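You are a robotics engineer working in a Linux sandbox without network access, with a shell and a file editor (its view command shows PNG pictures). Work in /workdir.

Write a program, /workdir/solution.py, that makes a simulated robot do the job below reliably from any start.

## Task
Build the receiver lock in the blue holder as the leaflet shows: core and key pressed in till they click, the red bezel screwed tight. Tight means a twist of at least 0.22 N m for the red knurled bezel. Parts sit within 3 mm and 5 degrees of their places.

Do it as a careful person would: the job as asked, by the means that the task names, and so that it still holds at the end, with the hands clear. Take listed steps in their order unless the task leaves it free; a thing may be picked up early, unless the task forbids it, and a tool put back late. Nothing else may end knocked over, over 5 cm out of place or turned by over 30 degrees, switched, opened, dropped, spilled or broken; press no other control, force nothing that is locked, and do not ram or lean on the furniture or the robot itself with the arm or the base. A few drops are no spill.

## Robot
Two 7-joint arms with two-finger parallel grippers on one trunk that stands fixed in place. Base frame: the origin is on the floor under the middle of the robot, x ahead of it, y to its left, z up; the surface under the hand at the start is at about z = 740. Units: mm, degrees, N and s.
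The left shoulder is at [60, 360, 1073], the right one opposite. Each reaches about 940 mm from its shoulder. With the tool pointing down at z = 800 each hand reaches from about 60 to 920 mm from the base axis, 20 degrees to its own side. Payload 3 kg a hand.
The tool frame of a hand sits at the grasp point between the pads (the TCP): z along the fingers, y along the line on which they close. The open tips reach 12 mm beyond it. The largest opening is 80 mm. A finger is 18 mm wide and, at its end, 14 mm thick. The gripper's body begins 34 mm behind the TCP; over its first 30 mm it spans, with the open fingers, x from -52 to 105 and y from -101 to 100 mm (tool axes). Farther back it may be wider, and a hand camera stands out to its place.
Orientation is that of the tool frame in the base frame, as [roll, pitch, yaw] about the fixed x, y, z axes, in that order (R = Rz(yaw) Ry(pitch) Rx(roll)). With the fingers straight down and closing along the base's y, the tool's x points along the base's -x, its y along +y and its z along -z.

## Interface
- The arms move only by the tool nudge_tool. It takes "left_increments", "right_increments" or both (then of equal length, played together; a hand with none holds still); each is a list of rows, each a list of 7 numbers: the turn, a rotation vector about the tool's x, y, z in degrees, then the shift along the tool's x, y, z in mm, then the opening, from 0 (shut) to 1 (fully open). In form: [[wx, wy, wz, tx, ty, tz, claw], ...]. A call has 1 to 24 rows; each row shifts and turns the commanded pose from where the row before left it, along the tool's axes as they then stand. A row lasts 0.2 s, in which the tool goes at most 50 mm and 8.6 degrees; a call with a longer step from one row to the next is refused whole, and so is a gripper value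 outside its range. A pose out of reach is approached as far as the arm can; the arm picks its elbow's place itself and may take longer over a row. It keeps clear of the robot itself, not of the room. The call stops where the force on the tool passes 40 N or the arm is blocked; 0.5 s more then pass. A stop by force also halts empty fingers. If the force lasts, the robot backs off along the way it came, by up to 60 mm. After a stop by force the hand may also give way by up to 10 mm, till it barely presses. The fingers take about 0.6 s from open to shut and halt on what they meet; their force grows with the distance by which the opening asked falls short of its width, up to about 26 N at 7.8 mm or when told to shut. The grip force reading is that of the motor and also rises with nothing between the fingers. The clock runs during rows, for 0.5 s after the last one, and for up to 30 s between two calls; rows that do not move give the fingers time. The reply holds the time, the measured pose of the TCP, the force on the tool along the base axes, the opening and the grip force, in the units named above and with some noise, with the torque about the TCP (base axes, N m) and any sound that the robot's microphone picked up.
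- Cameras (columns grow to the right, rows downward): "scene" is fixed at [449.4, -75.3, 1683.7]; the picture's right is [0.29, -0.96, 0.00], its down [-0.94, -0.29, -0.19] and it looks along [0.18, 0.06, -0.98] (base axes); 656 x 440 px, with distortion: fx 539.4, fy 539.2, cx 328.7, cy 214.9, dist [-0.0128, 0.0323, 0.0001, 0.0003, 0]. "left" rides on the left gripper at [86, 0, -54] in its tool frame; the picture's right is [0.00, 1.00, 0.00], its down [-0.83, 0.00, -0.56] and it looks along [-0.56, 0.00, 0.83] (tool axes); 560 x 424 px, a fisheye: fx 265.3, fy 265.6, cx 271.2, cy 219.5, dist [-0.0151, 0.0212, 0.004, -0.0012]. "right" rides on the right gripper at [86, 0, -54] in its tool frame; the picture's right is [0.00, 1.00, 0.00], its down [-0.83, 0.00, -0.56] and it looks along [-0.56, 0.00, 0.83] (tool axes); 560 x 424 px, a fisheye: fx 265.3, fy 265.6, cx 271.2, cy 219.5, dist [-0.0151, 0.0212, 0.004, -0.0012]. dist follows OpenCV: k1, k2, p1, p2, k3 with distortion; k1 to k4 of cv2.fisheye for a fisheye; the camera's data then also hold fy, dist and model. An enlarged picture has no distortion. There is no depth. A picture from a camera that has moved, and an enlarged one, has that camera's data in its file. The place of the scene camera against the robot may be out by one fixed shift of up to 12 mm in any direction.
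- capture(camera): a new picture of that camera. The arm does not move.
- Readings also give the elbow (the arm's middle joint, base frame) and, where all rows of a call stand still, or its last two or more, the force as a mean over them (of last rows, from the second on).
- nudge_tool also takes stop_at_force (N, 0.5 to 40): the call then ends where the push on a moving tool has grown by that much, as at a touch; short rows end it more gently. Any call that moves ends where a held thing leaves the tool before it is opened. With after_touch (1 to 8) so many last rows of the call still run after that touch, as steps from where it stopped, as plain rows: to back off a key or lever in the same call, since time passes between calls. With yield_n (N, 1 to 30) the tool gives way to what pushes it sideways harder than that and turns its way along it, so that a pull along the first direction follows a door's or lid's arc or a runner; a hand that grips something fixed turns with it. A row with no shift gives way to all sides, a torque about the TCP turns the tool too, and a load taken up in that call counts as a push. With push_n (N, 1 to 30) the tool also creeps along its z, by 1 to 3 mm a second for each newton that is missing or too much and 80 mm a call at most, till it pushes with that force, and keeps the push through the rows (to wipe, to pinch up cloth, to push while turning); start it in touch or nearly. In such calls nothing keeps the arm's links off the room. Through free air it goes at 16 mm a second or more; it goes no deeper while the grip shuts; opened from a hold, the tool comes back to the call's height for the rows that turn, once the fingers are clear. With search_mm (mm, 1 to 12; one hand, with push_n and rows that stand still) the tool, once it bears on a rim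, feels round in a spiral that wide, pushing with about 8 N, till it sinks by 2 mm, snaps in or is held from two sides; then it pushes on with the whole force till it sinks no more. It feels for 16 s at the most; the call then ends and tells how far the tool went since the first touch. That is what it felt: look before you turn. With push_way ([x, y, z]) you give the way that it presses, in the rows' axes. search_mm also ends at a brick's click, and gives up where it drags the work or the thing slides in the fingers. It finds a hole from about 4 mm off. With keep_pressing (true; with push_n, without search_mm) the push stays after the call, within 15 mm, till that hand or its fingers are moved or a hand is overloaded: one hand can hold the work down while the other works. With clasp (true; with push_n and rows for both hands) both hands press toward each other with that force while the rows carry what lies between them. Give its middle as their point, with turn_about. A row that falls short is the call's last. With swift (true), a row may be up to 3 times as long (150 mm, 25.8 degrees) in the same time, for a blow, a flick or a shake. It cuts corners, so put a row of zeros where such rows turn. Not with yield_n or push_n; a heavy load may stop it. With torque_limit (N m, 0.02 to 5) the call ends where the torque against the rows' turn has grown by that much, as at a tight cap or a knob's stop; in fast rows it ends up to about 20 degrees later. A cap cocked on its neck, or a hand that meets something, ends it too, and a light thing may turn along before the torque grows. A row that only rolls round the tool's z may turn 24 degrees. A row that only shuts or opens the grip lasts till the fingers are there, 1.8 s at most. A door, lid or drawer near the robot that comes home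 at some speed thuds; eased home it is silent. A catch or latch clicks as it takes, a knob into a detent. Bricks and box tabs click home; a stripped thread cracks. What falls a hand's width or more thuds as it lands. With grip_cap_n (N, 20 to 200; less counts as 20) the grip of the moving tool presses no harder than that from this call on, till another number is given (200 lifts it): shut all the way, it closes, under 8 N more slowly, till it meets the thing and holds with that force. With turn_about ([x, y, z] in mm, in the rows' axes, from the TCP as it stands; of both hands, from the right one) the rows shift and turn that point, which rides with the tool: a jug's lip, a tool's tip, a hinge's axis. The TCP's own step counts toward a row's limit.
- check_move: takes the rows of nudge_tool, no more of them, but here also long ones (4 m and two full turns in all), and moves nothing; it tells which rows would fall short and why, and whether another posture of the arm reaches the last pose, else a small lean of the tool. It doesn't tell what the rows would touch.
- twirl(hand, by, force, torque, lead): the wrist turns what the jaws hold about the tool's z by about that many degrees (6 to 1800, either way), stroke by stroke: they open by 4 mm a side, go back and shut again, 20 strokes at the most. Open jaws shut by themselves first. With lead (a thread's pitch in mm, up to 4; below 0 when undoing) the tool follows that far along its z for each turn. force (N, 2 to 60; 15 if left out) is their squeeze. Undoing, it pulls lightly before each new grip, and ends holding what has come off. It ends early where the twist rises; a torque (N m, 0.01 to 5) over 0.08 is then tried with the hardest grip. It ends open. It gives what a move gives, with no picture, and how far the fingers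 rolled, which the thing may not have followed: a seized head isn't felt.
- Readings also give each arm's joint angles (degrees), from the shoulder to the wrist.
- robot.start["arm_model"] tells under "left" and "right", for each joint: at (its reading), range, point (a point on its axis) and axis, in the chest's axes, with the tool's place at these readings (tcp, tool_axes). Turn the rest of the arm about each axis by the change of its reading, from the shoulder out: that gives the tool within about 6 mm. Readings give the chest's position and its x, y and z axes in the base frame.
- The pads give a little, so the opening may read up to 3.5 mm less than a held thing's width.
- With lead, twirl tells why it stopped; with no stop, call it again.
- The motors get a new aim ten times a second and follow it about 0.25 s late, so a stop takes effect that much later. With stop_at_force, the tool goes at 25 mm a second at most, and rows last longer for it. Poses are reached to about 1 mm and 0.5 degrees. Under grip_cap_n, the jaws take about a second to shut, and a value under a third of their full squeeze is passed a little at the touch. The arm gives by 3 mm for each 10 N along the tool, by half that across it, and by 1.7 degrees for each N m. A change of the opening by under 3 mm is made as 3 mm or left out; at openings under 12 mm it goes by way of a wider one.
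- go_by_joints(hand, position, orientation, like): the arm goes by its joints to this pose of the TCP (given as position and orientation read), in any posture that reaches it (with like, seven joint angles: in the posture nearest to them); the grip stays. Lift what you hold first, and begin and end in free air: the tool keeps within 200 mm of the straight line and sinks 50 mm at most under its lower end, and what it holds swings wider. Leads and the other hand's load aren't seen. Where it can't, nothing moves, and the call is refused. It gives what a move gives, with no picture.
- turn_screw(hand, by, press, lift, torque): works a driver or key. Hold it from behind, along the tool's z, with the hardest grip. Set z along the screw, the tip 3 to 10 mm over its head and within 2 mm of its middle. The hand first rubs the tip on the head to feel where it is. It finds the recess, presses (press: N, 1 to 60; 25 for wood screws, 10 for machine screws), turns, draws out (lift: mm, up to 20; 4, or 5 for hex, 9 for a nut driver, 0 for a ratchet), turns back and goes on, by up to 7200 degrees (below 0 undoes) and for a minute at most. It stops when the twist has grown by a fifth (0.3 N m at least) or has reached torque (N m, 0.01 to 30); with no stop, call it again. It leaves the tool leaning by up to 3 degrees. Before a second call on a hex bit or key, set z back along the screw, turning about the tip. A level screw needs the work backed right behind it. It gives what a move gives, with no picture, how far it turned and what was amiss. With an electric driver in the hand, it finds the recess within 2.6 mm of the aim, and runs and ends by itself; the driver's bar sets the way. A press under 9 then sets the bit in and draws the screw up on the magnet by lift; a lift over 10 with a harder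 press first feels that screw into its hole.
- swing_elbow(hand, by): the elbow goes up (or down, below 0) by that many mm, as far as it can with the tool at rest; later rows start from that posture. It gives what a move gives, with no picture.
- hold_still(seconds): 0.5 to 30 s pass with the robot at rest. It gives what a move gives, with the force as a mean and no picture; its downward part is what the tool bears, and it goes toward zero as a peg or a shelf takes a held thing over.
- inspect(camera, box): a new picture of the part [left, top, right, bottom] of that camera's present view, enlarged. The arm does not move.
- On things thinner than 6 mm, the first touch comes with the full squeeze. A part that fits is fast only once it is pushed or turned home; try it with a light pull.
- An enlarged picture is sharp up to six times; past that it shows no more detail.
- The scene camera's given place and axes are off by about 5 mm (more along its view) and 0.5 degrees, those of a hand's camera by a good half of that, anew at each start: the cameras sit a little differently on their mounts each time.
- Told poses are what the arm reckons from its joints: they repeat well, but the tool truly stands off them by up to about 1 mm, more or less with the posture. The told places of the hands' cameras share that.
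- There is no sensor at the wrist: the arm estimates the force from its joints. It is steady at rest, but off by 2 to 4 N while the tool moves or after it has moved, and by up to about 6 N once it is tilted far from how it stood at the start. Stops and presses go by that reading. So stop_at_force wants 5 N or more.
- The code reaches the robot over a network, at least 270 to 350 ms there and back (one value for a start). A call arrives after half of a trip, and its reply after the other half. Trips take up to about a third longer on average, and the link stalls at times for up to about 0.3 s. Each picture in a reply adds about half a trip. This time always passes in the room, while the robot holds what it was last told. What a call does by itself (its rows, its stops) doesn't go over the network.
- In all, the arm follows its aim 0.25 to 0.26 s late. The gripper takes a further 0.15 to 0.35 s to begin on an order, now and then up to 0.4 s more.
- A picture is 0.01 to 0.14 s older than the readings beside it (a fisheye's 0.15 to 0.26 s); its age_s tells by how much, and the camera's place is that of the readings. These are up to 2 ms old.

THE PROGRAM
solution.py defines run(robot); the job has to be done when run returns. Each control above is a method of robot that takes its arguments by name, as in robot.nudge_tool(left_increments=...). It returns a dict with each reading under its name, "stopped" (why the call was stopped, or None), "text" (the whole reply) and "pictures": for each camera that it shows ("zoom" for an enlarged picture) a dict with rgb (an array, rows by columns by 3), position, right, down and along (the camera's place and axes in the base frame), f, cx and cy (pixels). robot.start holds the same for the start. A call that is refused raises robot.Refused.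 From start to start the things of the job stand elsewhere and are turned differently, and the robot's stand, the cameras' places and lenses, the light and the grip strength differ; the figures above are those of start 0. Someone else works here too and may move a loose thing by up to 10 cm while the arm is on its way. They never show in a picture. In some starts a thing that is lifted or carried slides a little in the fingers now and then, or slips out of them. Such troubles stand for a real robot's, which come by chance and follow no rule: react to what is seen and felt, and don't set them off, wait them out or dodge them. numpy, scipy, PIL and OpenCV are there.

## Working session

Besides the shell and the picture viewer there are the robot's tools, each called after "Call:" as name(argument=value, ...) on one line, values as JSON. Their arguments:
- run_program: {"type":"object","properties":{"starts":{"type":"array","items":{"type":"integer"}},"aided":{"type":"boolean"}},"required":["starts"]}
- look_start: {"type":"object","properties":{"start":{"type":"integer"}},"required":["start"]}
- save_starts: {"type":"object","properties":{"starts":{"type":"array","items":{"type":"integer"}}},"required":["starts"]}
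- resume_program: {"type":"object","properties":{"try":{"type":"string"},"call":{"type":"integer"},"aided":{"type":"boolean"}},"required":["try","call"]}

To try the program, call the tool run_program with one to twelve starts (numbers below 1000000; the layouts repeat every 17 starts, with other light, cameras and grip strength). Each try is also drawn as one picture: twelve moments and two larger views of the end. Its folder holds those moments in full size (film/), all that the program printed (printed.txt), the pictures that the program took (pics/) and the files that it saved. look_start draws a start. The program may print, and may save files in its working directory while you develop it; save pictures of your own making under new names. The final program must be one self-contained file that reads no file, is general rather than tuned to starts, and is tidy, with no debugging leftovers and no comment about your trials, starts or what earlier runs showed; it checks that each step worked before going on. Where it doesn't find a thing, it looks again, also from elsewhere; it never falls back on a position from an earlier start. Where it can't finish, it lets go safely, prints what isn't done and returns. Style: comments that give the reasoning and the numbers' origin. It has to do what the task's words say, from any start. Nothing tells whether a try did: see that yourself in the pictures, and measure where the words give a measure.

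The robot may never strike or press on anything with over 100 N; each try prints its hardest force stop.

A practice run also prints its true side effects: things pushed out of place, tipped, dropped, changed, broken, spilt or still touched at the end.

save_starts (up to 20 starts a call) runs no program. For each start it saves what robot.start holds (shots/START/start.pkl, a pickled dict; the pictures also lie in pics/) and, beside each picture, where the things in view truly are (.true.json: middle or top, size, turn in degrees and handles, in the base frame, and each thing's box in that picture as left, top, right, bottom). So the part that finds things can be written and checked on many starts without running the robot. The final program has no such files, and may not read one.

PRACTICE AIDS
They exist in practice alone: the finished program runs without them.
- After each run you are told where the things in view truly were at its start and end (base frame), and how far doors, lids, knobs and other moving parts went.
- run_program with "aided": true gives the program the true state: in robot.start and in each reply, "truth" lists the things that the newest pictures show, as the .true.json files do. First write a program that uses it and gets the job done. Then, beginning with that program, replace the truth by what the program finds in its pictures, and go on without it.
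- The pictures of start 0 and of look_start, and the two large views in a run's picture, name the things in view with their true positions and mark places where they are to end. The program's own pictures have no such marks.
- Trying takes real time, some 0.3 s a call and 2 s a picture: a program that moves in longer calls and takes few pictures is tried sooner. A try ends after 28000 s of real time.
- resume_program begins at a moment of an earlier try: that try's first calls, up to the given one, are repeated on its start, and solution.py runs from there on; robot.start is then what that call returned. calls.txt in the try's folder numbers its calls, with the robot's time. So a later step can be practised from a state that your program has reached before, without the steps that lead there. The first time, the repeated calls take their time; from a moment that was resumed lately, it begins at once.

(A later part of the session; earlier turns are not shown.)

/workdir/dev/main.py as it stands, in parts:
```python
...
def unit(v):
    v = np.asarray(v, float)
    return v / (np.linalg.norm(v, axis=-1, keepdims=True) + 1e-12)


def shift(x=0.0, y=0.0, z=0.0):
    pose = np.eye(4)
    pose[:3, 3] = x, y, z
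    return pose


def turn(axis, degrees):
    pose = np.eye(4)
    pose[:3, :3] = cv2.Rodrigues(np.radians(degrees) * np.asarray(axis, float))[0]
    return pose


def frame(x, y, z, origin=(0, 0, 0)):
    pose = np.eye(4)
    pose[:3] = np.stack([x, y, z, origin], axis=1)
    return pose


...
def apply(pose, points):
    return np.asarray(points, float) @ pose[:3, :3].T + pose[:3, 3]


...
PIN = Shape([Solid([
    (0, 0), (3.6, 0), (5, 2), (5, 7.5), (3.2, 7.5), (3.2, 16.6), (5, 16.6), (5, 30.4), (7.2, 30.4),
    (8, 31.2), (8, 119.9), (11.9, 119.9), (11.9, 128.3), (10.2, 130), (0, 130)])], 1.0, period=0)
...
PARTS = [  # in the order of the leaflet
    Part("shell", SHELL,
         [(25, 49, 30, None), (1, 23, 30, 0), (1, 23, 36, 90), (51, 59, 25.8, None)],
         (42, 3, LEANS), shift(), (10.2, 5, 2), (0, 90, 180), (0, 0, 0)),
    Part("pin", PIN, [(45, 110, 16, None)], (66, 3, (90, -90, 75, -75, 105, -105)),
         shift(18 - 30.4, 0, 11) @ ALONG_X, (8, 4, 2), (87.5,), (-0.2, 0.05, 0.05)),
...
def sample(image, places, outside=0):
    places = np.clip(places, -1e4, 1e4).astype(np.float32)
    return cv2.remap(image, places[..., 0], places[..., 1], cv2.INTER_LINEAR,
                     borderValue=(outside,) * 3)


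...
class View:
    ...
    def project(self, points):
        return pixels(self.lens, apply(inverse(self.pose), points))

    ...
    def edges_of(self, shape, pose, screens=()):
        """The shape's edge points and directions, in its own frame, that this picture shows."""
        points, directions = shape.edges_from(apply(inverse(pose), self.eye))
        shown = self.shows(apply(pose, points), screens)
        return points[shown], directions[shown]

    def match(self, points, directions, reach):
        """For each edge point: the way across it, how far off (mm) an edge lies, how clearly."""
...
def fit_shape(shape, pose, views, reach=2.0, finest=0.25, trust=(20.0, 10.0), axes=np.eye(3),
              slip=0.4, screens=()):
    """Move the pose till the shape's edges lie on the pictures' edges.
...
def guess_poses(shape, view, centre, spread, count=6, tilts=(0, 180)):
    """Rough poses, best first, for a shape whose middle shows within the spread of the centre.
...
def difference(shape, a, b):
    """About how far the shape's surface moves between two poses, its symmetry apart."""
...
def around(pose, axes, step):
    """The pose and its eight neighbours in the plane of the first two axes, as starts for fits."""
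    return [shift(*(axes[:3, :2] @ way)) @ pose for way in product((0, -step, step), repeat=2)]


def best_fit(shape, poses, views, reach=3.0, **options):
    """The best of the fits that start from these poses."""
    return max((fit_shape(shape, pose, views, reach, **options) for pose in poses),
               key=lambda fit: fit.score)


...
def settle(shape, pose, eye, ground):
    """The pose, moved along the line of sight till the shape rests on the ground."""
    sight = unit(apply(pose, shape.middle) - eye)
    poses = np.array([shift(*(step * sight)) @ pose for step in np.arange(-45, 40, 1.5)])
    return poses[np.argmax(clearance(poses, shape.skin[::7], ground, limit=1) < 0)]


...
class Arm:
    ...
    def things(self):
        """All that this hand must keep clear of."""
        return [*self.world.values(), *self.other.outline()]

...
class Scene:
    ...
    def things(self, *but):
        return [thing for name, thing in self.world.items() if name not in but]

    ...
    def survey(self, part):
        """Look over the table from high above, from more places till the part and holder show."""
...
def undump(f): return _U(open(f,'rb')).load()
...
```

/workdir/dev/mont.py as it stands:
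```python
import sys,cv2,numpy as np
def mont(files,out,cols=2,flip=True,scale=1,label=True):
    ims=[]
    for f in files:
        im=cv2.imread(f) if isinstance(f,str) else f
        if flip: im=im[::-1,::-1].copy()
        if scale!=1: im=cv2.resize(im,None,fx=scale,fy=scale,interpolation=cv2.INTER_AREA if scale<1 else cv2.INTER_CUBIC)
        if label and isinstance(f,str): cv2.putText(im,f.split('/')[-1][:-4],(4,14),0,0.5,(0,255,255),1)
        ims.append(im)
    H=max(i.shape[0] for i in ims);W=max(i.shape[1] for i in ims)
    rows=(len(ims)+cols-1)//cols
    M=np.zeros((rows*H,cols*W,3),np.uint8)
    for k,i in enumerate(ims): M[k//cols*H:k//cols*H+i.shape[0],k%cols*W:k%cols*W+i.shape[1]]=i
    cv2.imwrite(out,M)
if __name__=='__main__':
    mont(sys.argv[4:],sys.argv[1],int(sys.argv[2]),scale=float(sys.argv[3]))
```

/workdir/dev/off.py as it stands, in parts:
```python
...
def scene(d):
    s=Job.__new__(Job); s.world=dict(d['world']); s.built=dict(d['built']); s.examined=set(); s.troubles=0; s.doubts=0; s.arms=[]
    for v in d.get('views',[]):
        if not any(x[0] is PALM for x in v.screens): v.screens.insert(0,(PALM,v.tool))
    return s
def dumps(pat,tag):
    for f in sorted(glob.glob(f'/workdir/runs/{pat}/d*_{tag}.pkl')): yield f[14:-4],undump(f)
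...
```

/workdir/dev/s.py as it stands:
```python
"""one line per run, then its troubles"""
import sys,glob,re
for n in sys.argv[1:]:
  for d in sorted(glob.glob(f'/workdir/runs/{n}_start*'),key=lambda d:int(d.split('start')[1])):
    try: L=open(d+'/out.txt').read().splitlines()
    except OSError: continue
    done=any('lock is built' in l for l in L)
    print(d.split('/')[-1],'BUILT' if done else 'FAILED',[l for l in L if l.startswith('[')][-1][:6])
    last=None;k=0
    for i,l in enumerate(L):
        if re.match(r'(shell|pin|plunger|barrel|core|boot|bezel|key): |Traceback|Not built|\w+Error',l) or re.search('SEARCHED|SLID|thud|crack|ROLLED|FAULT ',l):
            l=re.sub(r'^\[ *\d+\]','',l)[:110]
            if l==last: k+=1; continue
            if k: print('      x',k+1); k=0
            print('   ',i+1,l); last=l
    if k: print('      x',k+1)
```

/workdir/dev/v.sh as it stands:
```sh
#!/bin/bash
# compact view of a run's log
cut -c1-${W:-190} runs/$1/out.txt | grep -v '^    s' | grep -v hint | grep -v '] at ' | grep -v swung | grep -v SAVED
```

```bash
cd /workdir; python3 dev/s.py 028
```

```text
028_start53 BUILT [1783]
    93  SLID [ 0.39 -0.06  0.72] [-0.    1.03  0.31]
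    138 plunger: the plunger isn't as it was
    147 plunger: the plunger isn't where it was
    251  ROLLED 112.65 83.31 [ 0.02 -0.12 90.42]
    389 boot: stopped in row 1 (left hand): the held thing left the tool; the commanded pose is now the measured one
    392  SLID [0.2  0.02 7.36] [0.07 1.21 0.02]
    550  SEARCHED [-0.44  0.12  0.32] [ 1.2 -1.2  1.7] 
028_start54 BUILT [1447]
028_start57 BUILT [1575]
    112 pin: the pin doesn't show in the lock
    338  SLID [-0.26  0.3  -1.54] [-1.13  2.63  0.66]
    341 bezel: no clear way for the left hand
    346  call nudge_tool left 615.8 thud stopped in row 7 (left hand): the held thing left the tool; the commanded pos
    347 bezel: stopped in row 7 (left hand): the held thing left the tool; the commanded pose is now the measured one
028_start60 BUILT [1417]
    47  SLID [-0.07  0.12  4.18] [-0.65  0.12 -5.59]
    49 shell: the shell has slid
    268  ROLLED 70.52 57.51 [ 0.02 -0.03 10.87]
    270 core: the core has slid
028_start61 BUILT [1674]
    366 bezel: stopped in row 6 (left hand): the held thing left the tool; the commanded pose is now the measured one
    415  SLID [-1.23  0.03 10.35] [-0.24  1.65  0.12]
    417 bezel: the bezel has slid
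    437 bezel: stopped in row 13 (right hand): the held thing left the tool; the commanded pose is now the measured on
    441  SLID [ 0.66  0.07 10.88] [ 0.18 -0.01  3.16]
    443 bezel: the bezel doesn't show in the fingers
    486  SLID [ 0.38  0.14 21.24] [-0.35 -4.77  1.46]
    515 key: the left hand fell 32 mm short
028_start62 FAILED [2329]
    91  call go_by_joints left 169.7 thud stopped (left hand): the held thing left the tool; the commanded pose is no
    93 pin: stopped (left hand): the held thing left the tool; the commanded pose is now the measured one
    125 pin: the pin isn't where it was
      x 2
    208 pin: the holder or the pin is nowhere to be seen
      x 8
    634 pin: the pin isn't where it was
    690 pin: the holder or the pin is nowhere to be seen
      x 2
    747 Not built in: pin, plunger, barrel, core, boot, bezel, key
028_start63 BUILT [2047]
    153  call nudge_tool left 298.1 thud stopped in row 7 (left hand): the held thing left the tool; the commanded pos
    154 plunger: stopped in row 7 (left hand): the held thing left the tool; the commanded pose is now the measured on
    407 core: stopped in row 7 (right hand): the held thing left the tool; the commanded pose is now the measured one
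028_start64 BUILT [1611]
    305  SLID [0.05 0.03 3.07] [ 0.65  0.14 -0.  ]
    315 boot: the boot isn't where it was
    340 boot: the boot isn't as it was
    347 boot: the boot isn't where it was
    377 boot: stopped in row 1 (right hand): the held thing left the tool; the commanded pose is now the measured one
```

```bash
cd /workdir; W=175 dev/v.sh 028_start62 | sed -n '/===== pin/,$p' | grep -v "found \|holder last" | head -130
```

```text
[ 315] ===== pin 129.3
[ 325] truly [([793.0, 112.0, 765.0], 90, 2.0)]
[ 325] near board 0.72 1164.74 [-0.79 -1.53  0.29]
[ 328] examined pin 0.48 [792.64 111.48 765.4 ] [ 0. -1. -0.]
[ 328] advance [-293.04   -5.12  289.02] 139.82
[ 329] pick pin left 2.94 21.0 [-0.76  2.8  66.78] [ 0.25 -0.93 -0.26]
[ 334] aim 0.67 0.67 425.33 [-0.14 -0.19  0.07] [-0.4  -0.   -0.02]
[ 338] aim 0.67 0.67 403.92 [ 0.01  0.06 -0.22] [0.15 0.03 0.04]
[ 351] closed 0 15.4 31.3 [-2.1 -1.3  3.7]
[ 356] held 0.6 0.6 [ 0.02 -0.1  -0.35] [ 0.01 -0.03 -0.36] 15.4 31.4
[ 356] seating 0.72 75.29
[ 363] call go_by_joints left 169.7 thud stopped (left hand): the held thing left the tool; the commanded pose is now the measured one
pin: stopped (left hand): the held thing left the tool; the commanded pose is now the measured one
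[ 364] TROUBLE [([758.0, -59.0, 749.0], 87, 59.0)]
[ 391] fixtures (0.44, [967.0, -44.0], -88) (0.57, [717.0, 104.0], -90)
[ 394] fixtures holder 0.5 4944.59 [ 713.56 -180.81] 130.53
[ 429] truly [([758.0, -59.0, 749.0], 87, 59.0)]
[ 429] near board 0.69 1058.74 [-0.73  0.87  0.08]
[ 431] examined pin 0.01 [791.99 113.39 768.93] [-0.   -1.   -0.04]
pin: the pin isn't where it was
[ 433] TROUBLE [([758.0, -59.0, 749.0], 87, 59.0)]
[ 453] fixtures (0.54, [970.0, -44.0], -88) (0.57, [717.0, 103.0], -90)
[ 457] fixtures holder 0.49 6968.04 [ 713.11 -181.39] 130.74
[ 474] truly [([758.0, -59.0, 749.0], 87, 59.0)]
[ 474] near board 0.73 895.81 [-0.8   1.73 -0.43]
[ 476] examined pin 0.01 [795.87 113.3  764.89] [-0.02 -1.   -0.02]
pin: the pin isn't where it was
[ 477] TROUBLE [([758.0, -59.0, 749.0], 87, 59.0)]
[ 497] fixtures (0.36, [965.0, -44.0], -89) (0.55, [716.0, 104.0], -90)
[ 502] fixtures holder 0.41 7276.18 [ 711.08 -181.85] 130.55
[ 546] fixtures (0.4, [964.0, -45.0], -89) (0.53, [716.0, 104.0], -90)
[ 562] fixtures holder 0.35 12300.69 [ 711.43 -181.86] 130.69
[ 624] fixtures (0.37, [965.0, -45.0], -89) (0.49, [717.0, 104.0], -90)
[ 654] fixtures holder 0.39 18350.81 [ 711.87 -181.31] 130.63
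pin: the holder or the pin is nowhere to be seen
[ 698] TROUBLE [([758.0, -59.0, 749.0], 87, 59.0)]
[ 723] fixtures (0.4, [967.0, -44.0], -88) (0.49, [718.0, 104.0], -90)
[ 727] fixtures holder 0.4 6001.11 [ 713.48 -180.6 ] 130.36
[ 776] fixtures (0.35, [967.0, -44.0], -88) (0.48, [718.0, 104.0], -90)
[ 785] fixtures holder 0.35 11430.94 [ 713.79 -180.67] 130.41
[ 839] fixtures (0.32, [967.0, -44.0], -89) (0.48, [718.0, 105.0], -90)
[ 857] fixtures holder 0.35 17823.28 [ 713.73 -180.44] 130.47
pin: the holder or the pin is nowhere to be seen
[ 884] TROUBLE [([758.0, -59.0, 749.0], 87, 59.0)]
[ 906] fixtures (0.4, [967.0, -44.0], -88) (0.56, [716.0, 104.0], -90)
[ 909] fixtures holder 0.47 6082.55 [ 711.42 -180.82] 130.58
[ 951] fixtures (0.37, [967.0, -43.0], -88) (0.53, [716.0, 104.0], -90)
[ 961] fixtures holder 0.37 12061.14 [ 711.67 -181.15] 130.67
[1019] fixtures (0.3, [965.0, -44.0], -89) (0.51, [716.0, 104.0], -90)
[1041] fixtures holder 0.38 19895.53 [ 711.4  -180.59] 130.67
pin: the holder or the pin is nowhere to be seen
[1068] TROUBLE [([758.0, -59.0, 749.0], 87, 59.0)]
[1089] fixtures (0.17, [967.0, -34.0], -88) (0.56, [717.0, 104.0], -90)
[1092] fixtures holder 0.5 5652.43 [ 713.32 -181.22] 130.59
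[1125] fixtures (0.48, [967.0, -44.0], -88) (0.52, [717.0, 104.0], -90)
[1134] fixtures holder 0.41 12242.2 [ 713.44 -181.4 ] 130.63
[1181] fixtures (0.45, [967.0, -45.0], -88) (0.49, [717.0, 104.0], -90)
[1196] fixtures holder 0.43 18317.6 [ 713.37 -180.82] 130.64
pin: the holder or the pin is nowhere to be seen
[1223] TROUBLE [([758.0, -59.0, 749.0], 87, 59.0)]
[1246] fixtures (0.35, [967.0, -44.0], -88) (0.5, [716.0, 105.0], -90)
[1249] fixtures holder 0.34 5519.23 [ 710.62 -179.56] 130.75
[1288] fixtures (0.32, [967.0, -43.0], -89) (0.48, [716.0, 104.0], -90)
[1298] fixtures holder 0.3 10998.79 [ 710.85 -180.3 ] 130.62
[1360] fixtures (0.31, [967.0, -44.0], -89) (0.48, [717.0, 105.0], -90)
[1378] fixtures holder 0.33 17402.56 [ 711.56 -180.19] 130.54
pin: the holder or the pin is nowhere to be seen
[1405] TROUBLE [([758.0, -59.0, 749.0], 87, 59.0)]
[1431] fixtures (0.59, [965.0, -44.0], -88) (0.56, [717.0, 103.0], -90)
[1435] fixtures holder 0.43 8066.3 [ 712.71 -181.69] 130.8
[1473] fixtures (0.54, [965.0, -45.0], -88) (0.52, [716.0, 104.0], -90)
[1482] fixtures holder 0.36 13948.5 [ 712.28 -181.74] 130.75
[1545] fixtures (0.48, [966.0, -45.0], -88) (0.51, [717.0, 104.0], -90)
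[1563] fixtures holder 0.41 20265.96 [ 712.52 -181.39] 130.67
pin: the holder or the pin is nowhere to be seen
[1589] TROUBLE [([758.0, -59.0, 749.0], 87, 59.0)]
[1615] fixtures (0.44, [972.0, -45.0], -88) (0.52, [718.0, 103.0], -90)
[1619] fixtures holder 0.43 7892.81 [ 713.78 -180.55] 130.81
[1665] fixtures (0.42, [968.0, -44.0], -88) (0.5, [718.0, 104.0], -90)
[1675] fixtures holder 0.38 14447.38 [ 713.79 -181.09] 130.73
[1732] fixtures (0.4, [968.0, -45.0], -88) (0.49, [718.0, 104.0], -90)
[1749] fixtures holder 0.39 21896.03 [ 713.83 -180.56] 130.58
pin: the holder or the pin is nowhere to be seen
[1782] TROUBLE [([758.0, -59.0, 749.0], 87, 59.0)]
[1804] fixtures (0.35, [967.0, -44.0], -88) (0.51, [716.0, 104.0], -90)
[1806] fixtures holder 0.35 5820.86 [ 709.71 -180.5 ] 130.46
[1837] fixtures (0.3, [967.0, -44.0], -89) (0.49, [716.0, 104.0], -90)
[1846] fixtures holder 0.32 10899.77 [ 710.33 -180.41] 130.67
[1898] fixtures (0.31, [967.0, -44.0], -89) (0.49, [717.0, 105.0], -90)
[1915] fixtures holder 0.34 17326.93 [ 711.46 -180.45] 130.54
pin: the holder or the pin is nowhere to be seen
[1944] TROUBLE [([758.0, -59.0, 749.0], 87, 59.0)]
[1966] fixtures (0.47, [968.0, -45.0], -89) (0.57, [717.0, 103.0], -90)
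[1970] fixtures holder 0.44 8371.37 [ 713.26 -181.05] 130.72
[1987] truly [([758.0, -59.0, 749.0], 87, 59.0)]
[1987] near board 0.7 1114.62 [-0.43  1.18 -0.13]
[1988] examined pin 0.05 [791.19 109.71 762.82] [ 0.04 -0.99  0.17]
pin: the pin isn't where it was
[1990] TROUBLE [([758.0, -59.0, 749.0], 87, 59.0)]
[2007] fixtures (0.38, [967.0, -44.0], -88) (0.53, [716.0, 104.0], -90)
[2010] fixtures holder 0.37 5913.71 [ 710.9  -180.46] 130.07
[2042] fixtures (0.41, [967.0, -44.0], -88) (0.51, [717.0, 104.0], -90)
[2051] fixtures holder 0.35 12503.77 [ 711.88 -180.53] 130.77
[2107] fixtures (0.39, [967.0, -44.0], -88) (0.5, [717.0, 104.0], -90)
[2124] fixtures holder 0.37 19939.55 [ 712.41 -180.08] 130.62
pin: the holder or the pin is nowhere to be seen
[2158] TROUBLE [([758.0, -59.0, 749.0], 87, 59.0)]
[2182] fixtures (0.32, [967.0, -44.0], -89) (0.51, [716.0, 104.0], -90)
[2185] fixtures holder 0.34 6311.96 [ 710.45 -180.71] 130.49
[2219] fixtures (0.27, [967.0, -44.0], -89) (0.5, [716.0, 104.0], -90)
[2227] fixtures holder 0.31 11765.89 [ 710.81 -181.11] 130.57
[2283] fixtures (0.28, [966.0, -45.0], -88) (0.48, [716.0, 105.0], -90)
[2300] fixtures holder 0.33 18930.33 [ 711.34 -180.71] 130.54
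pin: the holder or the pin is nowhere to be seen
[2326] TROUBLE [([758.0, -59.0, 749.0], 87, 59.0)]
Not built in: pin, plunger, barrel, core, boot, bezel, key
```

```bash
cd /workdir; cat dev/p4_search.py; grep -n "pin" runs/028_start62/out.txt | sed -n 12,40p | cut -c1-170; ls runs/028_start62/*survey.pkl | head -8
```

```text
# ----------------------------------------------------------------------------
# Finding things on the table
# ----------------------------------------------------------------------------


def table_grid(cell, height):
    """Points over all of the table that the arms reach; rows go along y, columns along x."""
    x, y = np.meshgrid(np.arange(330, 1040, cell), np.arange(-440, 600, cell))
    return np.stack([x, y, np.full(x.shape, TABLE_Z + height)], axis=-1)


def peaks(image, apart, least):
    """The places (row, column) of the image's local maxima, highest first."""
    top = (image == cv2.dilate(image, np.ones((2 * apart + 1,) * 2))) & (image > least)
    return np.argwhere(top)[np.argsort(-image[top])]


def find_rectangles(view, screens, spans, height, yaws):
    """Poses, best first, at which the sides of a level rectangle lie on edges in the picture."""
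    cell = 3.0
    grid = table_grid(cell, height)
    shown = view.shows(grid.reshape(-1, 3), screens).reshape(grid.shape[:2]).astype(np.uint8)
    plan = sample(cv2.GaussianBlur(view.rgb, (0, 0), 0.7), view.project(grid))
    tensor = gradient_tensor(plan, 1.0, shown > 0) * cv2.erode(shown, np.ones((7, 7)))[..., None]
    corners, scores = np.array(rectangle(*spans.ravel())) / cell, []
    half = math.ceil(np.linalg.norm(corners, axis=1).max())
    for yaw in yaws:
        ends, score = corners @ turn(Z, yaw)[:2, :2].T + half, 0
        for k in (0, 1):
            power = edge_strength(tensor, turn(Z, yaw)[:2, 1 - k])
            sides = np.zeros((2 * half + 1,) * 2, np.float32)
            for a, b in (ends[[k, k + 1]], ends[[k + 2, (k + 3) % 4]]):
                along = np.rint(a + stations(300, 1)[:, None] * (b - a)).astype(int)
                np.add.at(sides, (along[:, 1], along[:, 0]), math.dist(a, b))
            score += cv2.filter2D((power / (power + 1)).astype(np.float32), -1, sides,
                                  borderType=cv2.BORDER_CONSTANT)
        scores.append(score)
    best = np.argmax(scores, axis=0)
    return [shift(*grid[row, column, :2], TABLE_Z) @ turn(Z, yaws[best[row, column]])
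            for row, column in peaks(np.max(scores, axis=0), 4, 0)[:3]]


def find_fixture(shape, views, screens=(), load=()):
    """The best fit of the holder with its load, the board or the leaflet to pictures from above."""
    spans = np.array([shape.low, shape.high]).T[:2]
    height, yaws, turns = 12, range(0, 180, 3), (0, 180)
    if shape is LEAFLET:  # it faces the robot, and only its foot lies on the table
        height, yaws, turns = 0, range(-136, -43, 2), (0,)
        spans[1, 1] = spans[1, 0] + 1.5
    fine = Group([(shape, np.eye(4)), *load])
    coarse = Group([*fine.members, (PLATE, np.eye(4))]) if shape is HOLDER else fine
    wide = [view for view in views if view.lens.get("model") == "fisheye"]
    level = dict(trust=((0.1, 0.1, 5), (15, 15, 0.5)), slip=1.5, screens=screens)
    fits = [fit_shape(coarse, pose @ turn(Z, angle), wide, reach=14, finest=2.5, **level)
            for view in wide for pose in find_rectangles(view, screens, spans, height, yaws)
            for angle in turns]
    fits.sort(key=lambda fit: -fit.score)
    return max((fit_shape(fine, fit.pose, views, reach=6, finest=0.8, **level) for fit in fits[:4]),
               key=lambda fit: fit.score)


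def on_level(eye, points, z):
    """Where the lines of sight through the points meet the level."""
    return eye + (points - eye) * (z - eye[2]) / (points[..., 2:] - eye[2])


def settle(shape, pose, eye, ground):
    """The pose, moved along the line of sight till the shape rests on the ground."""
    sight = unit(apply(pose, shape.middle) - eye)
    poses = np.array([shift(*(step * sight)) @ pose for step in np.arange(-45, 40, 1.5)])
    return poses[np.argmax(clearance(poses, shape.skin[::7], ground, limit=1) < 0)]


class Finder:
    """Looks for parts among the edges, in enlarged pictures, that no known thing accounts for."""

    CELL = 2.0

    def __init__(self, views, fixtures, mistakes):
        self.views, self.ground, self.mistakes = views, [TABLE, *fixtures], mistakes
        self.grid = table_grid(self.CELL, 16)  # about the height of a part's middle
        holders = [pose for shape, pose in fixtures if shape is HOLDER]
        printed = [(LABEL, pose) for pose in holders] + [f for f in fixtures if f[0] is LEAFLET]
        known = [*fixtures, *((PLATE, pose) for pose in holders)]
        self.plans = [self.stray_edges(view, printed, known) for view in views]

    def cells(self, view, points):
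        """Column and row of the grid's cells that lie in line with the points."""
        places = on_level(view.eye, points, self.grid[0, 0, 2]) - self.grid[0, 0]
        return np.clip(np.rint(places[:, :2] / self.CELL), 0,
                       np.array(self.grid.shape[1::-1]) - 1).astype(np.int32)

    def stray_edges(self, view, printed, known):
        """A plan of the edges' directions, less all print and the edges of known things."""
        tensor = gradient_tensor(view.rgb, 1.5)
        power = tensor[..., :1] + tensor[..., 2:]
        tensor *= np.clip(power / 3 - 0.3, 0, 1) / (power + 1e-6)  # all clear edges count alike
        tensor = cv2.GaussianBlur(tensor, (0, 0), 2)
        feet = on_level(view.eye, self.grid, TABLE_Z).reshape(-1, 3)
        free = view.shows(feet, printed).reshape(self.grid.shape[:2]).astype(np.uint8)
        for shape, pose in known:
            columns, rows = self.cells(view, apply(pose, view.edges_of(shape, pose)[0])).T
            free[rows, columns] = 0
        return sample(tensor, view.project(self.grid)) * cv2.erode(free, np.ones((4, 4)))[..., None]

    def spots(self):
        """Places where stray edges run in more than one direction, clearest first."""
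        bends = []
        for plan in self.plans:
            xx, xy, yy = cv2.split(cv2.GaussianBlur(plan, (0, 0), 9 / self.CELL))
            bends.append(xx + yy - np.hypot(xx - yy, 2 * xy))
        # A grey plunger on the grey table gives 0.09, the bare table under 0.01.
        return [self.grid[tuple(cell)] for cell in peaks(np.max(bends, axis=0), 6, 0.04)[:25]]

    def gaps(self, view, shape, pose):
        """How far each cell of the grid lies outside the shape's outline in the view."""
        outside = np.ones(self.grid.shape[:2], np.uint8)
        outline = cv2.convexHull(self.cells(view, apply(pose, shape.skin[::3])))
        cv2.fillConvexPoly(outside, outline, 0)
        return self.CELL * cv2.distanceTransform(outside, cv2.DIST_L2, 3)

    def strike_out(self, shape, pose):
        for view, plan in zip(self.views, self.plans):
            plan[self.gaps(view, shape, pose) < 4] = 0

    def best_view(self, point):
        """The number of the view that shows the point nearest to its middle."""
        return np.argmin([np.abs(view.project(point) / view.rgb.shape[1::-1] - 0.5).max()
                          + (not view.shows(point[None])[0]) for view in self.views])

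    def rate(self, part, pose):
        """A fit from this pose, and its merit: 0.35 to 0.75 for the right thing.

        Its edges are to be there, as stray ones; its colour is to be right; and no edges are to
        run on beyond its outline, as they do where it was fitted to a piece of something bigger.
        """
        shape, k = part.shape, self.best_view(apply(pose, part.shape.middle))
        view, density = self.views[k], self.plans[k][..., 0] + self.plans[k][..., 2]
        pose = fit_shape(shape, pose, [view], reach=max(4, shape.radius / 8), finest=2, slip=0.01,
                         trust=(10, 4), screens=self.ground[1:]).pose
        fit = fit_shape(shape, pose, [view], finest=0.5, slip=0.01, trust=(10, 2),
                        screens=self.ground[1:])
        skin = apply(fit.pose, shape.skin[::5])
        shown = view.shows(skin, self.ground[1:])
        if shown.mean() < 0.45:
            return -np.inf, fit.pose
        gaps = self.gaps(view, shape, fit.pose)
        colour = np.median(sample(view.rgb, view.project(skin[shown])[None])[0], axis=0)
        red, green, blue = np.log(colour / view.grey + 0.01)
        tint = np.array([(red + green + blue) / 3, min(red - green, 0.7), green - blue])
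        off_colour = (((tint - part.tint) / [0.5, 0.15, 0.15]) ** 2).sum()
        mistaken = sum(name == part.name and math.dist(place, apply(fit.pose, shape.middle)) < 15
                       for name, place in self.mistakes)
        merit = (fit.share - 0.15) * math.sqrt(fit.length / shape.radius / 10) - 0.04 * off_colour \
            + 0.5 * density[gaps <= 3].mean() - 0.5 * density[(gaps > 3) & (gaps < 9)].mean()
        return merit - 0.12 * mistaken, fit.pose

    def candidates(self, part, spots):
        """Merits and poses of the part at these spots."""
        shape, found = part.shape, []
        for spot in spots:
            view = self.views[self.best_view(spot)]
            guesses = guess_poses(shape, view, spot, max(20, 0.7 * shape.radius), 3,
                                  (75, 105) if shape is PIN else (0, 180))
            found += [self.rate(part, settle(shape, guess, view.eye, self.ground))
                      for guess in guesses]
        return found

    def find(self, hints):
        """Poses by name, for as many as show of the parts that the hints map to likely poses."""
        poses, options = {}, {}
        for part, likely in hints.items():
            options[part] = [self.rate(part, pose) for pose in likely]
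            merit, pose = max(options[part], key=lambda entry: entry[0], default=(0, None))
            log("hint", part.name, merit)
            if merit > 0.33:
                poses[part.name] = pose
                self.strike_out(part.shape, pose)
                del options[part]
        spots = self.spots()
        for part in options:
            options[part] = sorted(options[part] + self.candidates(part, spots),
                                   key=lambda entry: -entry[0])

        def lead(part):
            """By how much the best place for the part beats the next."""
            places = [apply(pose, part.shape.middle) for _, pose in options[part]]
            return options[part][0][0] - max([0] + [
                merit for (merit, _), place in zip(options[part], places)
                if math.dist(place, places[0]) > 20])

        # The part that is surest gets its place first; a plunger, say, also fits the core's head.
        while options := {part: found for part, found in options.items()
                          if found and found[0][0] > 0.2}:
            part = max(options, key=lead)
            log("found", part.name, options[part][0][0], lead(part))
            poses[part.name] = pose = options.pop(part)[0][1]
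            view = self.views[self.best_view(apply(pose, part.shape.middle))]
            gaps = self.gaps(view, part.shape, pose).T
            for other, found in options.items():
                found[:] = [(merit, pose) for merit, pose in found if gaps[tuple(
                    self.cells(view, apply(pose, [other.shape.middle]))[0])] > 4]
        return poses
125:pin: the pin isn't where it was
131:[ 457] hint pin 0.18
138:[ 460] found pin 0.27 0.1
139:[ 460] at pin [755.07 -71.44 767.71] [-0.77  0.61 -0.19]
150:[ 476] examined pin 0.01 [795.87 113.3  764.89] [-0.02 -1.   -0.02]
153:pin: the pin isn't where it was
159:[ 504] hint pin 0.06
174:[ 565] hint pin 0.06
193:[ 658] hint pin 0.06
208:pin: the holder or the pin is nowhere to be seen
216:[ 728] hint pin 0.09
235:[ 786] hint pin 0.09
254:[ 858] hint pin 0.09
268:pin: the holder or the pin is nowhere to be seen
276:[ 910] hint pin -0.01
293:[ 962] hint pin -0.01
310:[1043] hint pin -0.01
324:pin: the holder or the pin is nowhere to be seen
332:[1092] hint pin 0.02
347:[1136] hint pin 0.02
366:[1197] hint pin 0.02
380:pin: the holder or the pin is nowhere to be seen
388:[1250] hint pin 0.0
405:[1300] hint pin 0.0
422:[1381] hint pin 0.0
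436:pin: the holder or the pin is nowhere to be seen
444:[1437] hint pin 0.01
460:[1483] hint pin 0.01
477:[1565] hint pin 0.01
runs/028_start62/d001_survey.pkl
runs/028_start62/d017_survey.pkl
runs/028_start62/d020_survey.pkl
runs/028_start62/d023_survey.pkl
runs/028_start62/d025_survey.pkl
runs/028_start62/d027_survey.pkl
runs/028_start62/d029_survey.pkl
runs/028_start62/d031_survey.pkl
```

```bash
cd /workdir/dev; cat > t37.py <<'E'
from off import *
import cv2
fs=sorted(glob.glob('/workdir/runs/028_start62/*survey.pkl'))
d=undump(fs[1]); print(d.keys(),[t for t in d['truth'] if 'pin' in t['name']] if isinstance(d['truth'],list) else d['truth'])
ims=[]
for v in d['tiles']:
    im=cv2.cvtColor(v.rgb,cv2.COLOR_RGB2BGR).copy(); u=v.project(np.array([758,-59,749.]))
    cv2.circle(im,tuple(int(x) for x in u),6,(0,0,255),1); ims.append(cv2.resize(im,(400,400)))
cv2.imwrite('/workdir/tmp/m.png',np.vstack([np.hstack(ims[:4]),np.hstack(ims[4:8])]))
E
python3 t37.py
```

```text
dict_keys(['world', 'built', 'shot', 'wide', 'tiles', 'part', 'truth']) [{'name': 'long steel pin', 'centre': [758.0, -59.0, 749.0], 'size': [24.0, 24.0, 130.0], 'yaw': 59.0, 'tilt': 87, 'foot_top_z': [730.0, 769.0]}]
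```

View /workdir/tmp/m.png

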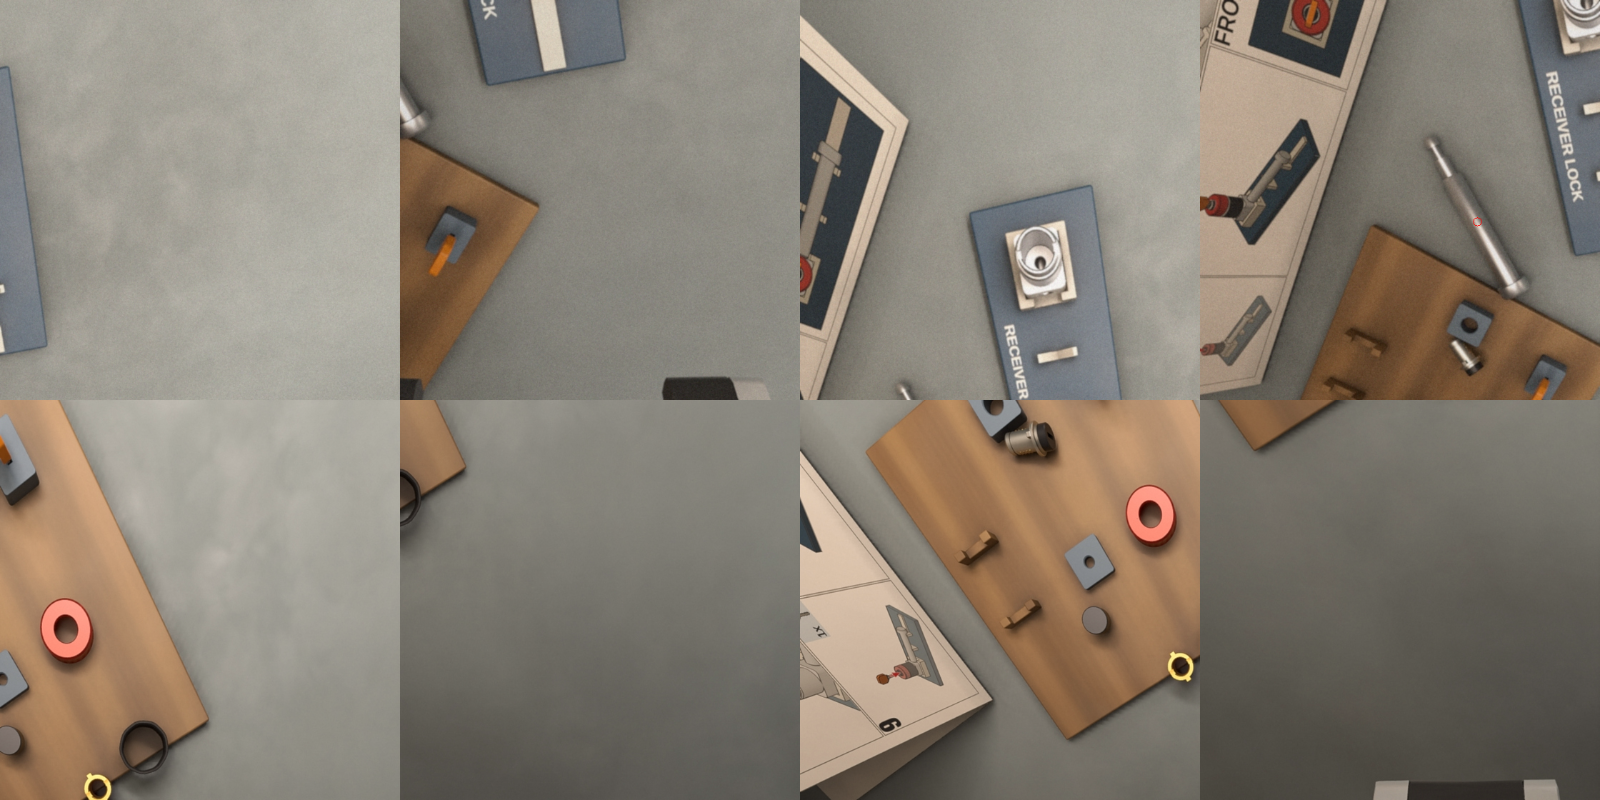

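```bash
cd /workdir/dev; grep -n "found pin\|at pin\|hint pin" ../runs/028_start62/out.txt | head -7 | cut -c1-100; cat > t38.py <<'E'
from off import *
import cv2,time
from p9_dev import *
E
sed -n 1,44p p9_dev.py; ls ../runs/028_start62/*examine*; cd ../runs/028_start62; python3 ../../dev/mont.py /workdir/tmp/m.png 3 0.8 $(ls s*examine.jpg | tail -6)
```

```text
10:[  93] hint pin 0.57
24:[ 210] at pin [795.09 110.97 763.06] [-0.   -1.    0.02]
101:[ 395] hint pin -0.2
110:[ 408] found pin 0.26 0.14
111:[ 408] at pin [758.71 -63.83 752.56] [-0.81  0.57 -0.11]
131:[ 457] hint pin 0.18
138:[ 460] found pin 0.27 0.1
import time as _time, pickle as _pickle
_T0=_time.time(); _N=[0]
def log(*a):
    print(f"[{_time.time()-_T0:4.0f}]",*[round(float(x),2) if isinstance(x,float) else x for x in a])
def shot(view,items,tag,only=99):
    im=(255*(view.rgb[...,::-1]/255.)**0.7).astype(np.uint8)
    for n,(sh,pose) in enumerate(items[:only]):
        P,T=view.edges_of(sh,pose,[i for i in items if i[0] is not sh])
        for u in view.project(apply(pose,P)): cv2.circle(im,(int(u[0]*16),int(u[1]*16)),10,(0,255,0) if n==0 else (255,160,0),-1,cv2.LINE_AA,4)
    _N[0]+=1; cv2.imwrite(f"s{_N[0]:03d}_{tag}.jpg",im); print(f"    s{_N[0]:03d}_{tag} c{CALLS[0]}")
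CALLS=[0]
def truth(arm,name,fresh=False):
    if 'truth' not in arm.readings: return ''
    T=arm.call('capture',camera='scene')['truth'] if fresh else arm.readings['truth']
    return [(t['centre'],t['tilt'],t['yaw']) for t in T if t['name'].endswith(name)]
class _P(_pickle.Pickler):
    def persistent_id(s,o):
        if isinstance(o,Shape):
            for k,v in globals().items():
                if v is o: return ('S',k)
            if o is TABLE[0]: return ('T',0)
            if o is UNSEEN[0]: return ('U',0)
        if isinstance(o,Part): return ('P',PARTS.index(o))
        if isinstance(o,np.ndarray) and o.ndim==3 and o.dtype==np.uint8:
            return ('I',cv2.imencode('.jpg',o,[1,98,cv2.IMWRITE_JPEG_SAMPLING_FACTOR,cv2.IMWRITE_JPEG_SAMPLING_FACTOR_444])[1].tobytes())
        if isinstance(o,View):
            return ('V',(o.lens,o.pose,o.screens,{k:getattr(o,k) for k in('tool','grey') if hasattr(o,k)}))
class _U(_pickle.Unpickler):
    def persistent_load(s,p):
        k,v=p
        if k=='S': return globals()[v]
        if k=='T': return TABLE[0]
        if k=='U': return UNSEEN[0]
        if k=='P': return PARTS[v]
        if k=='I': return cv2.imdecode(np.frombuffer(v,np.uint8),1)
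        if k=='V':
            w=View(*v[:3]); w.__dict__.update(v[3]); return w
_D=[0]
def dump(tag,job,**o):
    _D[0]+=1
    _P(open(f'd{_D[0]:03d}_{tag}.pkl','wb')).dump(dict(world=job.world,built=job.built,shot=_N[0],**o))
def undump(f): return _U(open(f,'rb')).load()
def checkpoint(job,name):
    _P(open(name+'.pkl','wb')).dump(({k:v for k,v in vars(job).items() if k not in('arms','builder')},job.arms.index(job.builder),[(a.mount,a.claw,a.held,a.lens) for a in job.arms])); log('SAVED',name,'calls',CALLS[0])
../runs/028_start62/d003_examine.pkl
../runs/028_start62/d013_examine.pkl
../runs/028_start62/d019_examine.pkl
../runs/028_start62/d022_examine.pkl
../runs/028_start62/d073_examine.pkl
../runs/028_start62/s001_examine.jpg
../runs/028_start62/s002_examine.jpg
../runs/028_start62/s011_examine.jpg
../runs/028_start62/s012_examine.jpg
../runs/028_start62/s016_examine.jpg
../runs/028_start62/s017_examine.jpg
../runs/028_start62/s018_examine.jpg
../runs/028_start62/s019_examine.jpg
../runs/028_start62/s020_examine.jpg
../runs/028_start62/s021_examine.jpg
```

View /workdir/tmp/m.png

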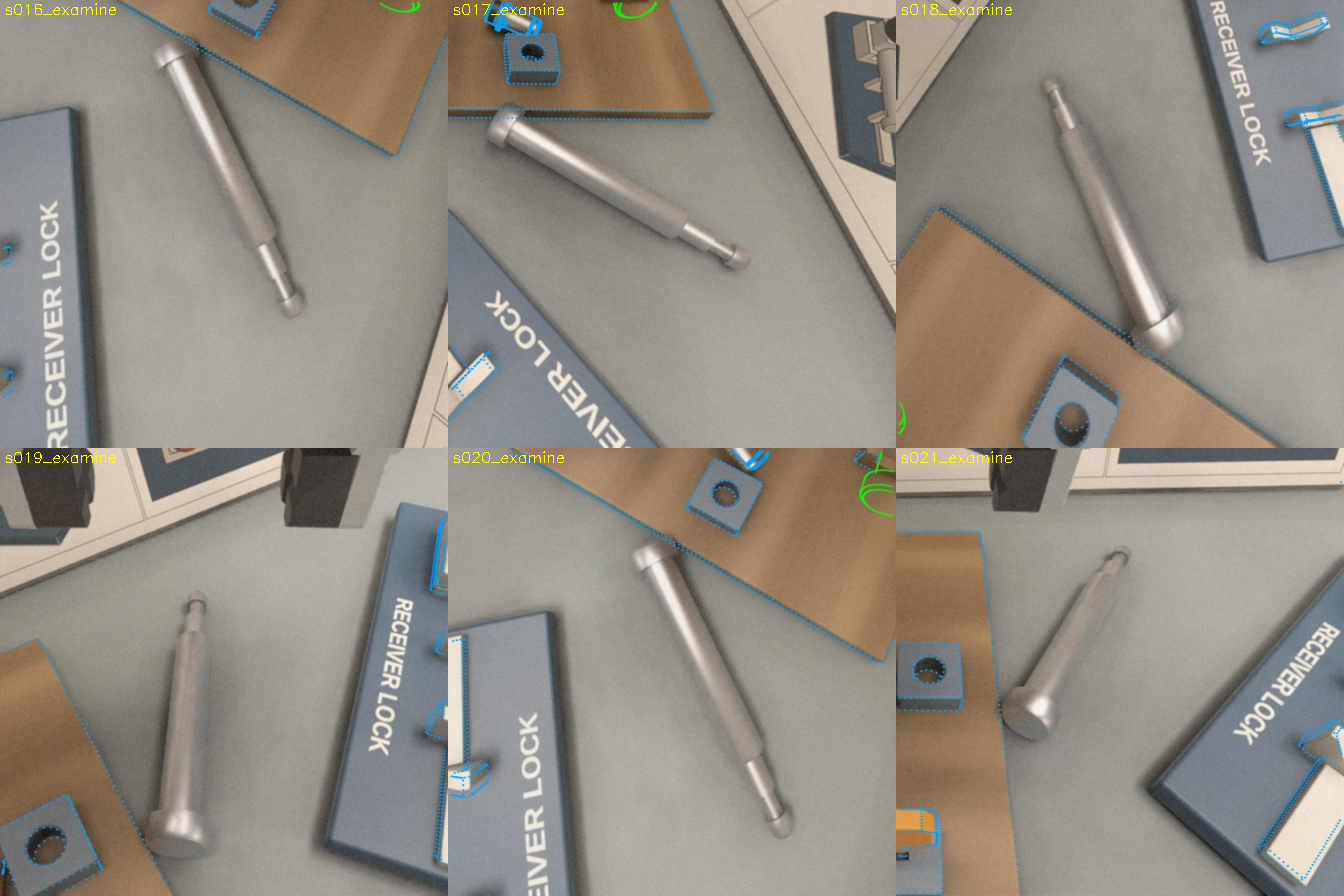

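```bash
cd /workdir/dev; cat > t38.py <<'E'
from off import *
import cv2,time
ax=turn(Z,59)[:3,1]*math.cos(math.radians(2.6))+Z*math.sin(math.radians(2.6))
side=unit(np.cross(Z,ax))
true=frame(side,np.cross(ax,side),ax,[758,-59,749])@shift(*-PIN.middle)
if __name__=='__main__':
  for name,d in dumps('028_start62','examine'):
    if int(name.split('/d')[1][:3])<19: continue
    s=scene(d); s.mistakes=[]; V=d['views']
    sc=s.things('table','pin')
    f=best_fit(PIN,around(true,true@turn(Y,90),2),V,screens=sc)
    print(name,'true',f.share,f.length,apply(f.pose,PIN.middle),f.pose[:3,2],[round(fit_shape(PIN,shift(*f.slips[k])@f.pose,[v],.5,screens=sc).share,2) for k,v in enumerate(V)])
    pose=s.world['pin'][1]; middle=apply(pose,PIN.middle); ground=s.things(*(p.name for p in PARTS))
    print('  prior',middle,pose[:3,2])
    for v in V:
        for g in [pose]+guess_poses(PIN,v,middle,12,3):
            f1=fit_shape(PIN,g,[v],3,1,screens=sc); p=settle(PIN,f1.pose,v.eye,ground); f2=fit_shape(PIN,p,V,3,screens=sc)
            print('   ',apply(g,PIN.middle),g[:3,2],round(f1.share,2),apply(p,PIN.middle),p[:3,2],round(f2.share,2),round(difference(PIN,f2.pose,f.pose),1))
E
python3 t38.py
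```

```text
028_start62/d019_examine true 0.35582150746063135 836.3652962042459 [758.62 -60.21 749.83] [-0.83  0.56  0.04] [np.float64(0.35), np.float64(0.4)]
  prior [758.71 -63.83 752.56] [-0.81  0.57 -0.11]
    [758.71 -63.83 752.56] [-0.81  0.57 -0.11] 0.3 [757.77 -61.49 753.75] [-0.8   0.6  -0.03] 0.21 8.6
    [763.3  -60.07 752.54] [-0.78  0.56  0.27] 0.45 [761.49 -57.81 754.43] [-0.82  0.57  0.02] 0.13 7.3
    [759.54 -55.47 752.59] [-0.79  0.56 -0.25] 0.45 [760.97 -57.41 753.32] [-0.82  0.57  0.03] 0.13 6.9
    [763.3  -60.07 752.54] [ 0.78 -0.56 -0.27] 0.31 [762.35 -58.41 765.95] [ 0.8  -0.54 -0.27] 0.09 150.5
    [758.71 -63.83 752.56] [-0.81  0.57 -0.11] 0.38 [757.54 -62.11 750.73] [-0.85  0.53 -0.  ] 0.21 6.2
    [754.8  -63.36 751.11] [-0.89  0.44  0.12] 0.35 [756.76 -63.32 750.82] [-0.87  0.48  0.1 ] 0.12 8.0
    [754.8  -63.36 751.11] [-0.7   0.63 -0.32] 0.29 [754.51 -65.39 754.73] [-0.84  0.55 -0.06] 0.09 12.1
    [754.8  -63.36 751.11] [ 0.89 -0.44 -0.12] 0.25 [753.34 -69.63 761.61] [ 0.9  -0.39 -0.19] 0.06 152.3
028_start62/d022_examine true 0.16260375091428736 792.7633266564725 [758.27 -59.06 749.74] [-0.84  0.54  0.04] [np.float64(0.17), np.float64(0.16)]
  prior [755.07 -71.44 767.71] [-0.77  0.61 -0.19]
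    [755.07 -71.44 767.71] [-0.77  0.61 -0.19] 0.19 [753.59 -70.75 762.57] [-0.81  0.55 -0.18] 0.1 30.3
    [760.5  -59.33 767.63] [-0.79  0.57  0.25] 0.34 [759.95 -56.93 753.96] [-0.81  0.58  0.  ] 0.11 6.1
    [756.33 -58.92 767.6 ] [-0.78  0.56 -0.27] 0.35 [757.41 -60.28 760.32] [-0.81  0.57 -0.17] 0.19 16.3
    [760.5  -59.33 767.63] [ 0.79 -0.57 -0.25] 0.21 [758.68 -55.78 752.45] [ 0.8  -0.6  -0.02] 0.07 147.2
    [755.07 -71.44 767.71] [-0.77  0.61 -0.19] 0.12 [755.39 -72.39 764.49] [-0.77  0.6  -0.22] 0.09 30.4
    [754.8  -59.15 762.72] [-0.83  0.53  0.18] 0.35 [759.22 -61.23 754.3 ] [-0.82  0.54  0.16] 0.19 11.9
    [758.35 -59.61 764.92] [-0.7   0.63 -0.33] 0.21 [748.58 -54.15 782.09] [-0.68  0.59 -0.43] 0.08 52.4
    [751.26 -58.68 760.53] [ 0.83 -0.53 -0.18] 0.19 [749.26 -57.93 763.91] [ 0.81 -0.54 -0.22] 0.06 156.8
028_start62/d073_examine true 0.3455974130685946 764.7141789563308 [758.09 -59.94 750.29] [-0.83  0.56  0.05] [np.float64(0.32), np.float64(0.38)]
  prior [731.99 -49.84 757.15] [ 0.87 -0.45 -0.19]
    [731.99 -49.84 757.15] [ 0.87 -0.45 -0.19] 0.15 [730.7  -48.85 761.93] [ 0.87 -0.45 -0.21] 0.06 167.9
    [744.93 -46.92 757.09] [-0.71  0.51 -0.49] 0.33 [743.19 -47.02 783.11] [-0.71  0.53 -0.45] 0.07 62.6
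    [744.93 -46.92 757.09] [-0.78  0.56  0.27] 0.33 [744.31 -45.79 757.25] [-0.81  0.55  0.21] 0.08 26.9
    [744.93 -46.92 757.09] [ 0.79 -0.57  0.25] 0.34 [742.76 -45.25 763.27] [ 0.8  -0.57  0.17] 0.08 158.5
    [731.99 -49.84 757.15] [ 0.87 -0.45 -0.19] 0.13 [727.72 -46.56 763.59] [ 0.86 -0.46 -0.22] 0.06 168.1
    [741.22 -42.9  759.9 ] [-0.77  0.5   0.4 ] 0.25 [736.43 -42.19 766.36] [-0.78  0.51  0.37] 0.1 45.9
    [734.26 -41.98 755.3 ] [-0.14  0.07 -0.99] 0.19 [712.96 -29.27 789.58] [-0.13  0.1  -0.99] 0.07 135.4
    [728.43 -37.12 749.78] [-0.65  0.43  0.63] 0.21 [712.67 -26.92 780.67] [-0.68  0.42  0.6 ] 0.08 89.2
```

```bash
cd /workdir/dev; cat > t39.py <<'E'
from t38 import *
rows=[]
for name,d in dumps('028_start62','examine'):
    if int(name.split('/d')[1][:3]) not in (19,22): continue
    s=scene(d); V=d['views']; sc=s.things('table','pin')
    f=best_fit(PIN,around(true,true@turn(Y,90),2),V,screens=sc)
    for k,v in enumerate(V):
        a=f.pose[:3,2]; m=apply(f.pose,PIN.middle)+f.slips[k]; c=unit(np.cross(a,m-v.eye))
        G=m+np.arange(-75,75,.2)[None,:,None]*a+np.arange(-20,20,.2)[:,None,None]*c
        im=sample(v.rgb,v.project(G))
        print(name,v.rgb.shape,np.linalg.norm(v.project(m+c)-v.project(m)).round(1),'px/mm', 'noise',(v.rgb[1:,:,1].astype(float)-v.rgb[:-1,:,1])[200:300,200:300].std().round(1),[round(fit_shape(PIN,shift(*f.slips[k])@f.pose,[v],w*1.5,w,screens=sc,trust=(.1,.1),slip=.01).share,2) for w in (.25,.5,1,2)])
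        if k==0: print(im[50:151:5,300:600].mean(axis=1).round().astype(int).T)
        P,T=v.edges_of(PIN,f.pose,sc); P=apply(f.pose,P)+f.slips[k]
        _,gap,mer,_=v.match(P,T@f.pose[:3,:3].T,.5)
        im=np.clip((im.astype(float)-np.median(im))*2+128,0,255).astype(np.uint8)[...,::-1].copy()
        sight=unit(m-v.eye); Q=v.eye+(P-v.eye)*((m-v.eye)@np.cross(a,c))/((P-v.eye)@np.cross(a,c))[:,None]
        for q,me in zip(Q,mer): cv2.circle(im,(int(((q-m)@a+75)*5),int(((q-m)@c+20)*5)),1,(0,int(255*min(1,me*1.5)),int(255*(1-me))),-1)
        rows.append(im)
cv2.imwrite('/workdir/tmp/m.png',np.vstack([np.hstack(rows[:2]),np.hstack(rows[2:])]))
E
python3 t39.py
```

```text
028_start62/d019_examine (560, 560, 3) 2.7 px/mm noise 4.3 [np.float64(0.35), np.float64(0.41), np.float64(0.46), np.float64(0.52)]
[[ 55  47  64  84  92  97  99 105 126 164 197 209 209 184 141 121 107  96  99 102 106]
 [ 51  43  60  78  82  86  88  93 113 149 185 201 201 174 132 113 103  93  95  99 103]
 [ 46  38  54  70  73  75  78  83 102 136 174 194 195 167 124 106  96  88  89  92  95]]
028_start62/d019_examine (560, 560, 3) 2.5 px/mm noise 6.5 [np.float64(0.39), np.float64(0.45), np.float64(0.51), np.float64(0.56)]
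028_start62/d022_examine (560, 560, 3) 2.6 px/mm noise 3.9 [np.float64(0.17), np.float64(0.24), np.float64(0.34), np.float64(0.46)]
[[ 76  69  67  81  90  97 102 110 132 160 177 187 191 168 133 116 102  92  88  85  88]
 [ 72  65  62  75  81  87  91  99 119 146 164 177 182 158 124 108  97  89  86  82  85]
 [ 65  58  55  67  72  77  81  88 107 133 152 167 174 149 116 101  91  83  81  77  79]]
028_start62/d022_examine (560, 560, 3) 2.9 px/mm noise 3.1 [np.float64(0.16), np.float64(0.25), np.float64(0.37), np.float64(0.47)]
```

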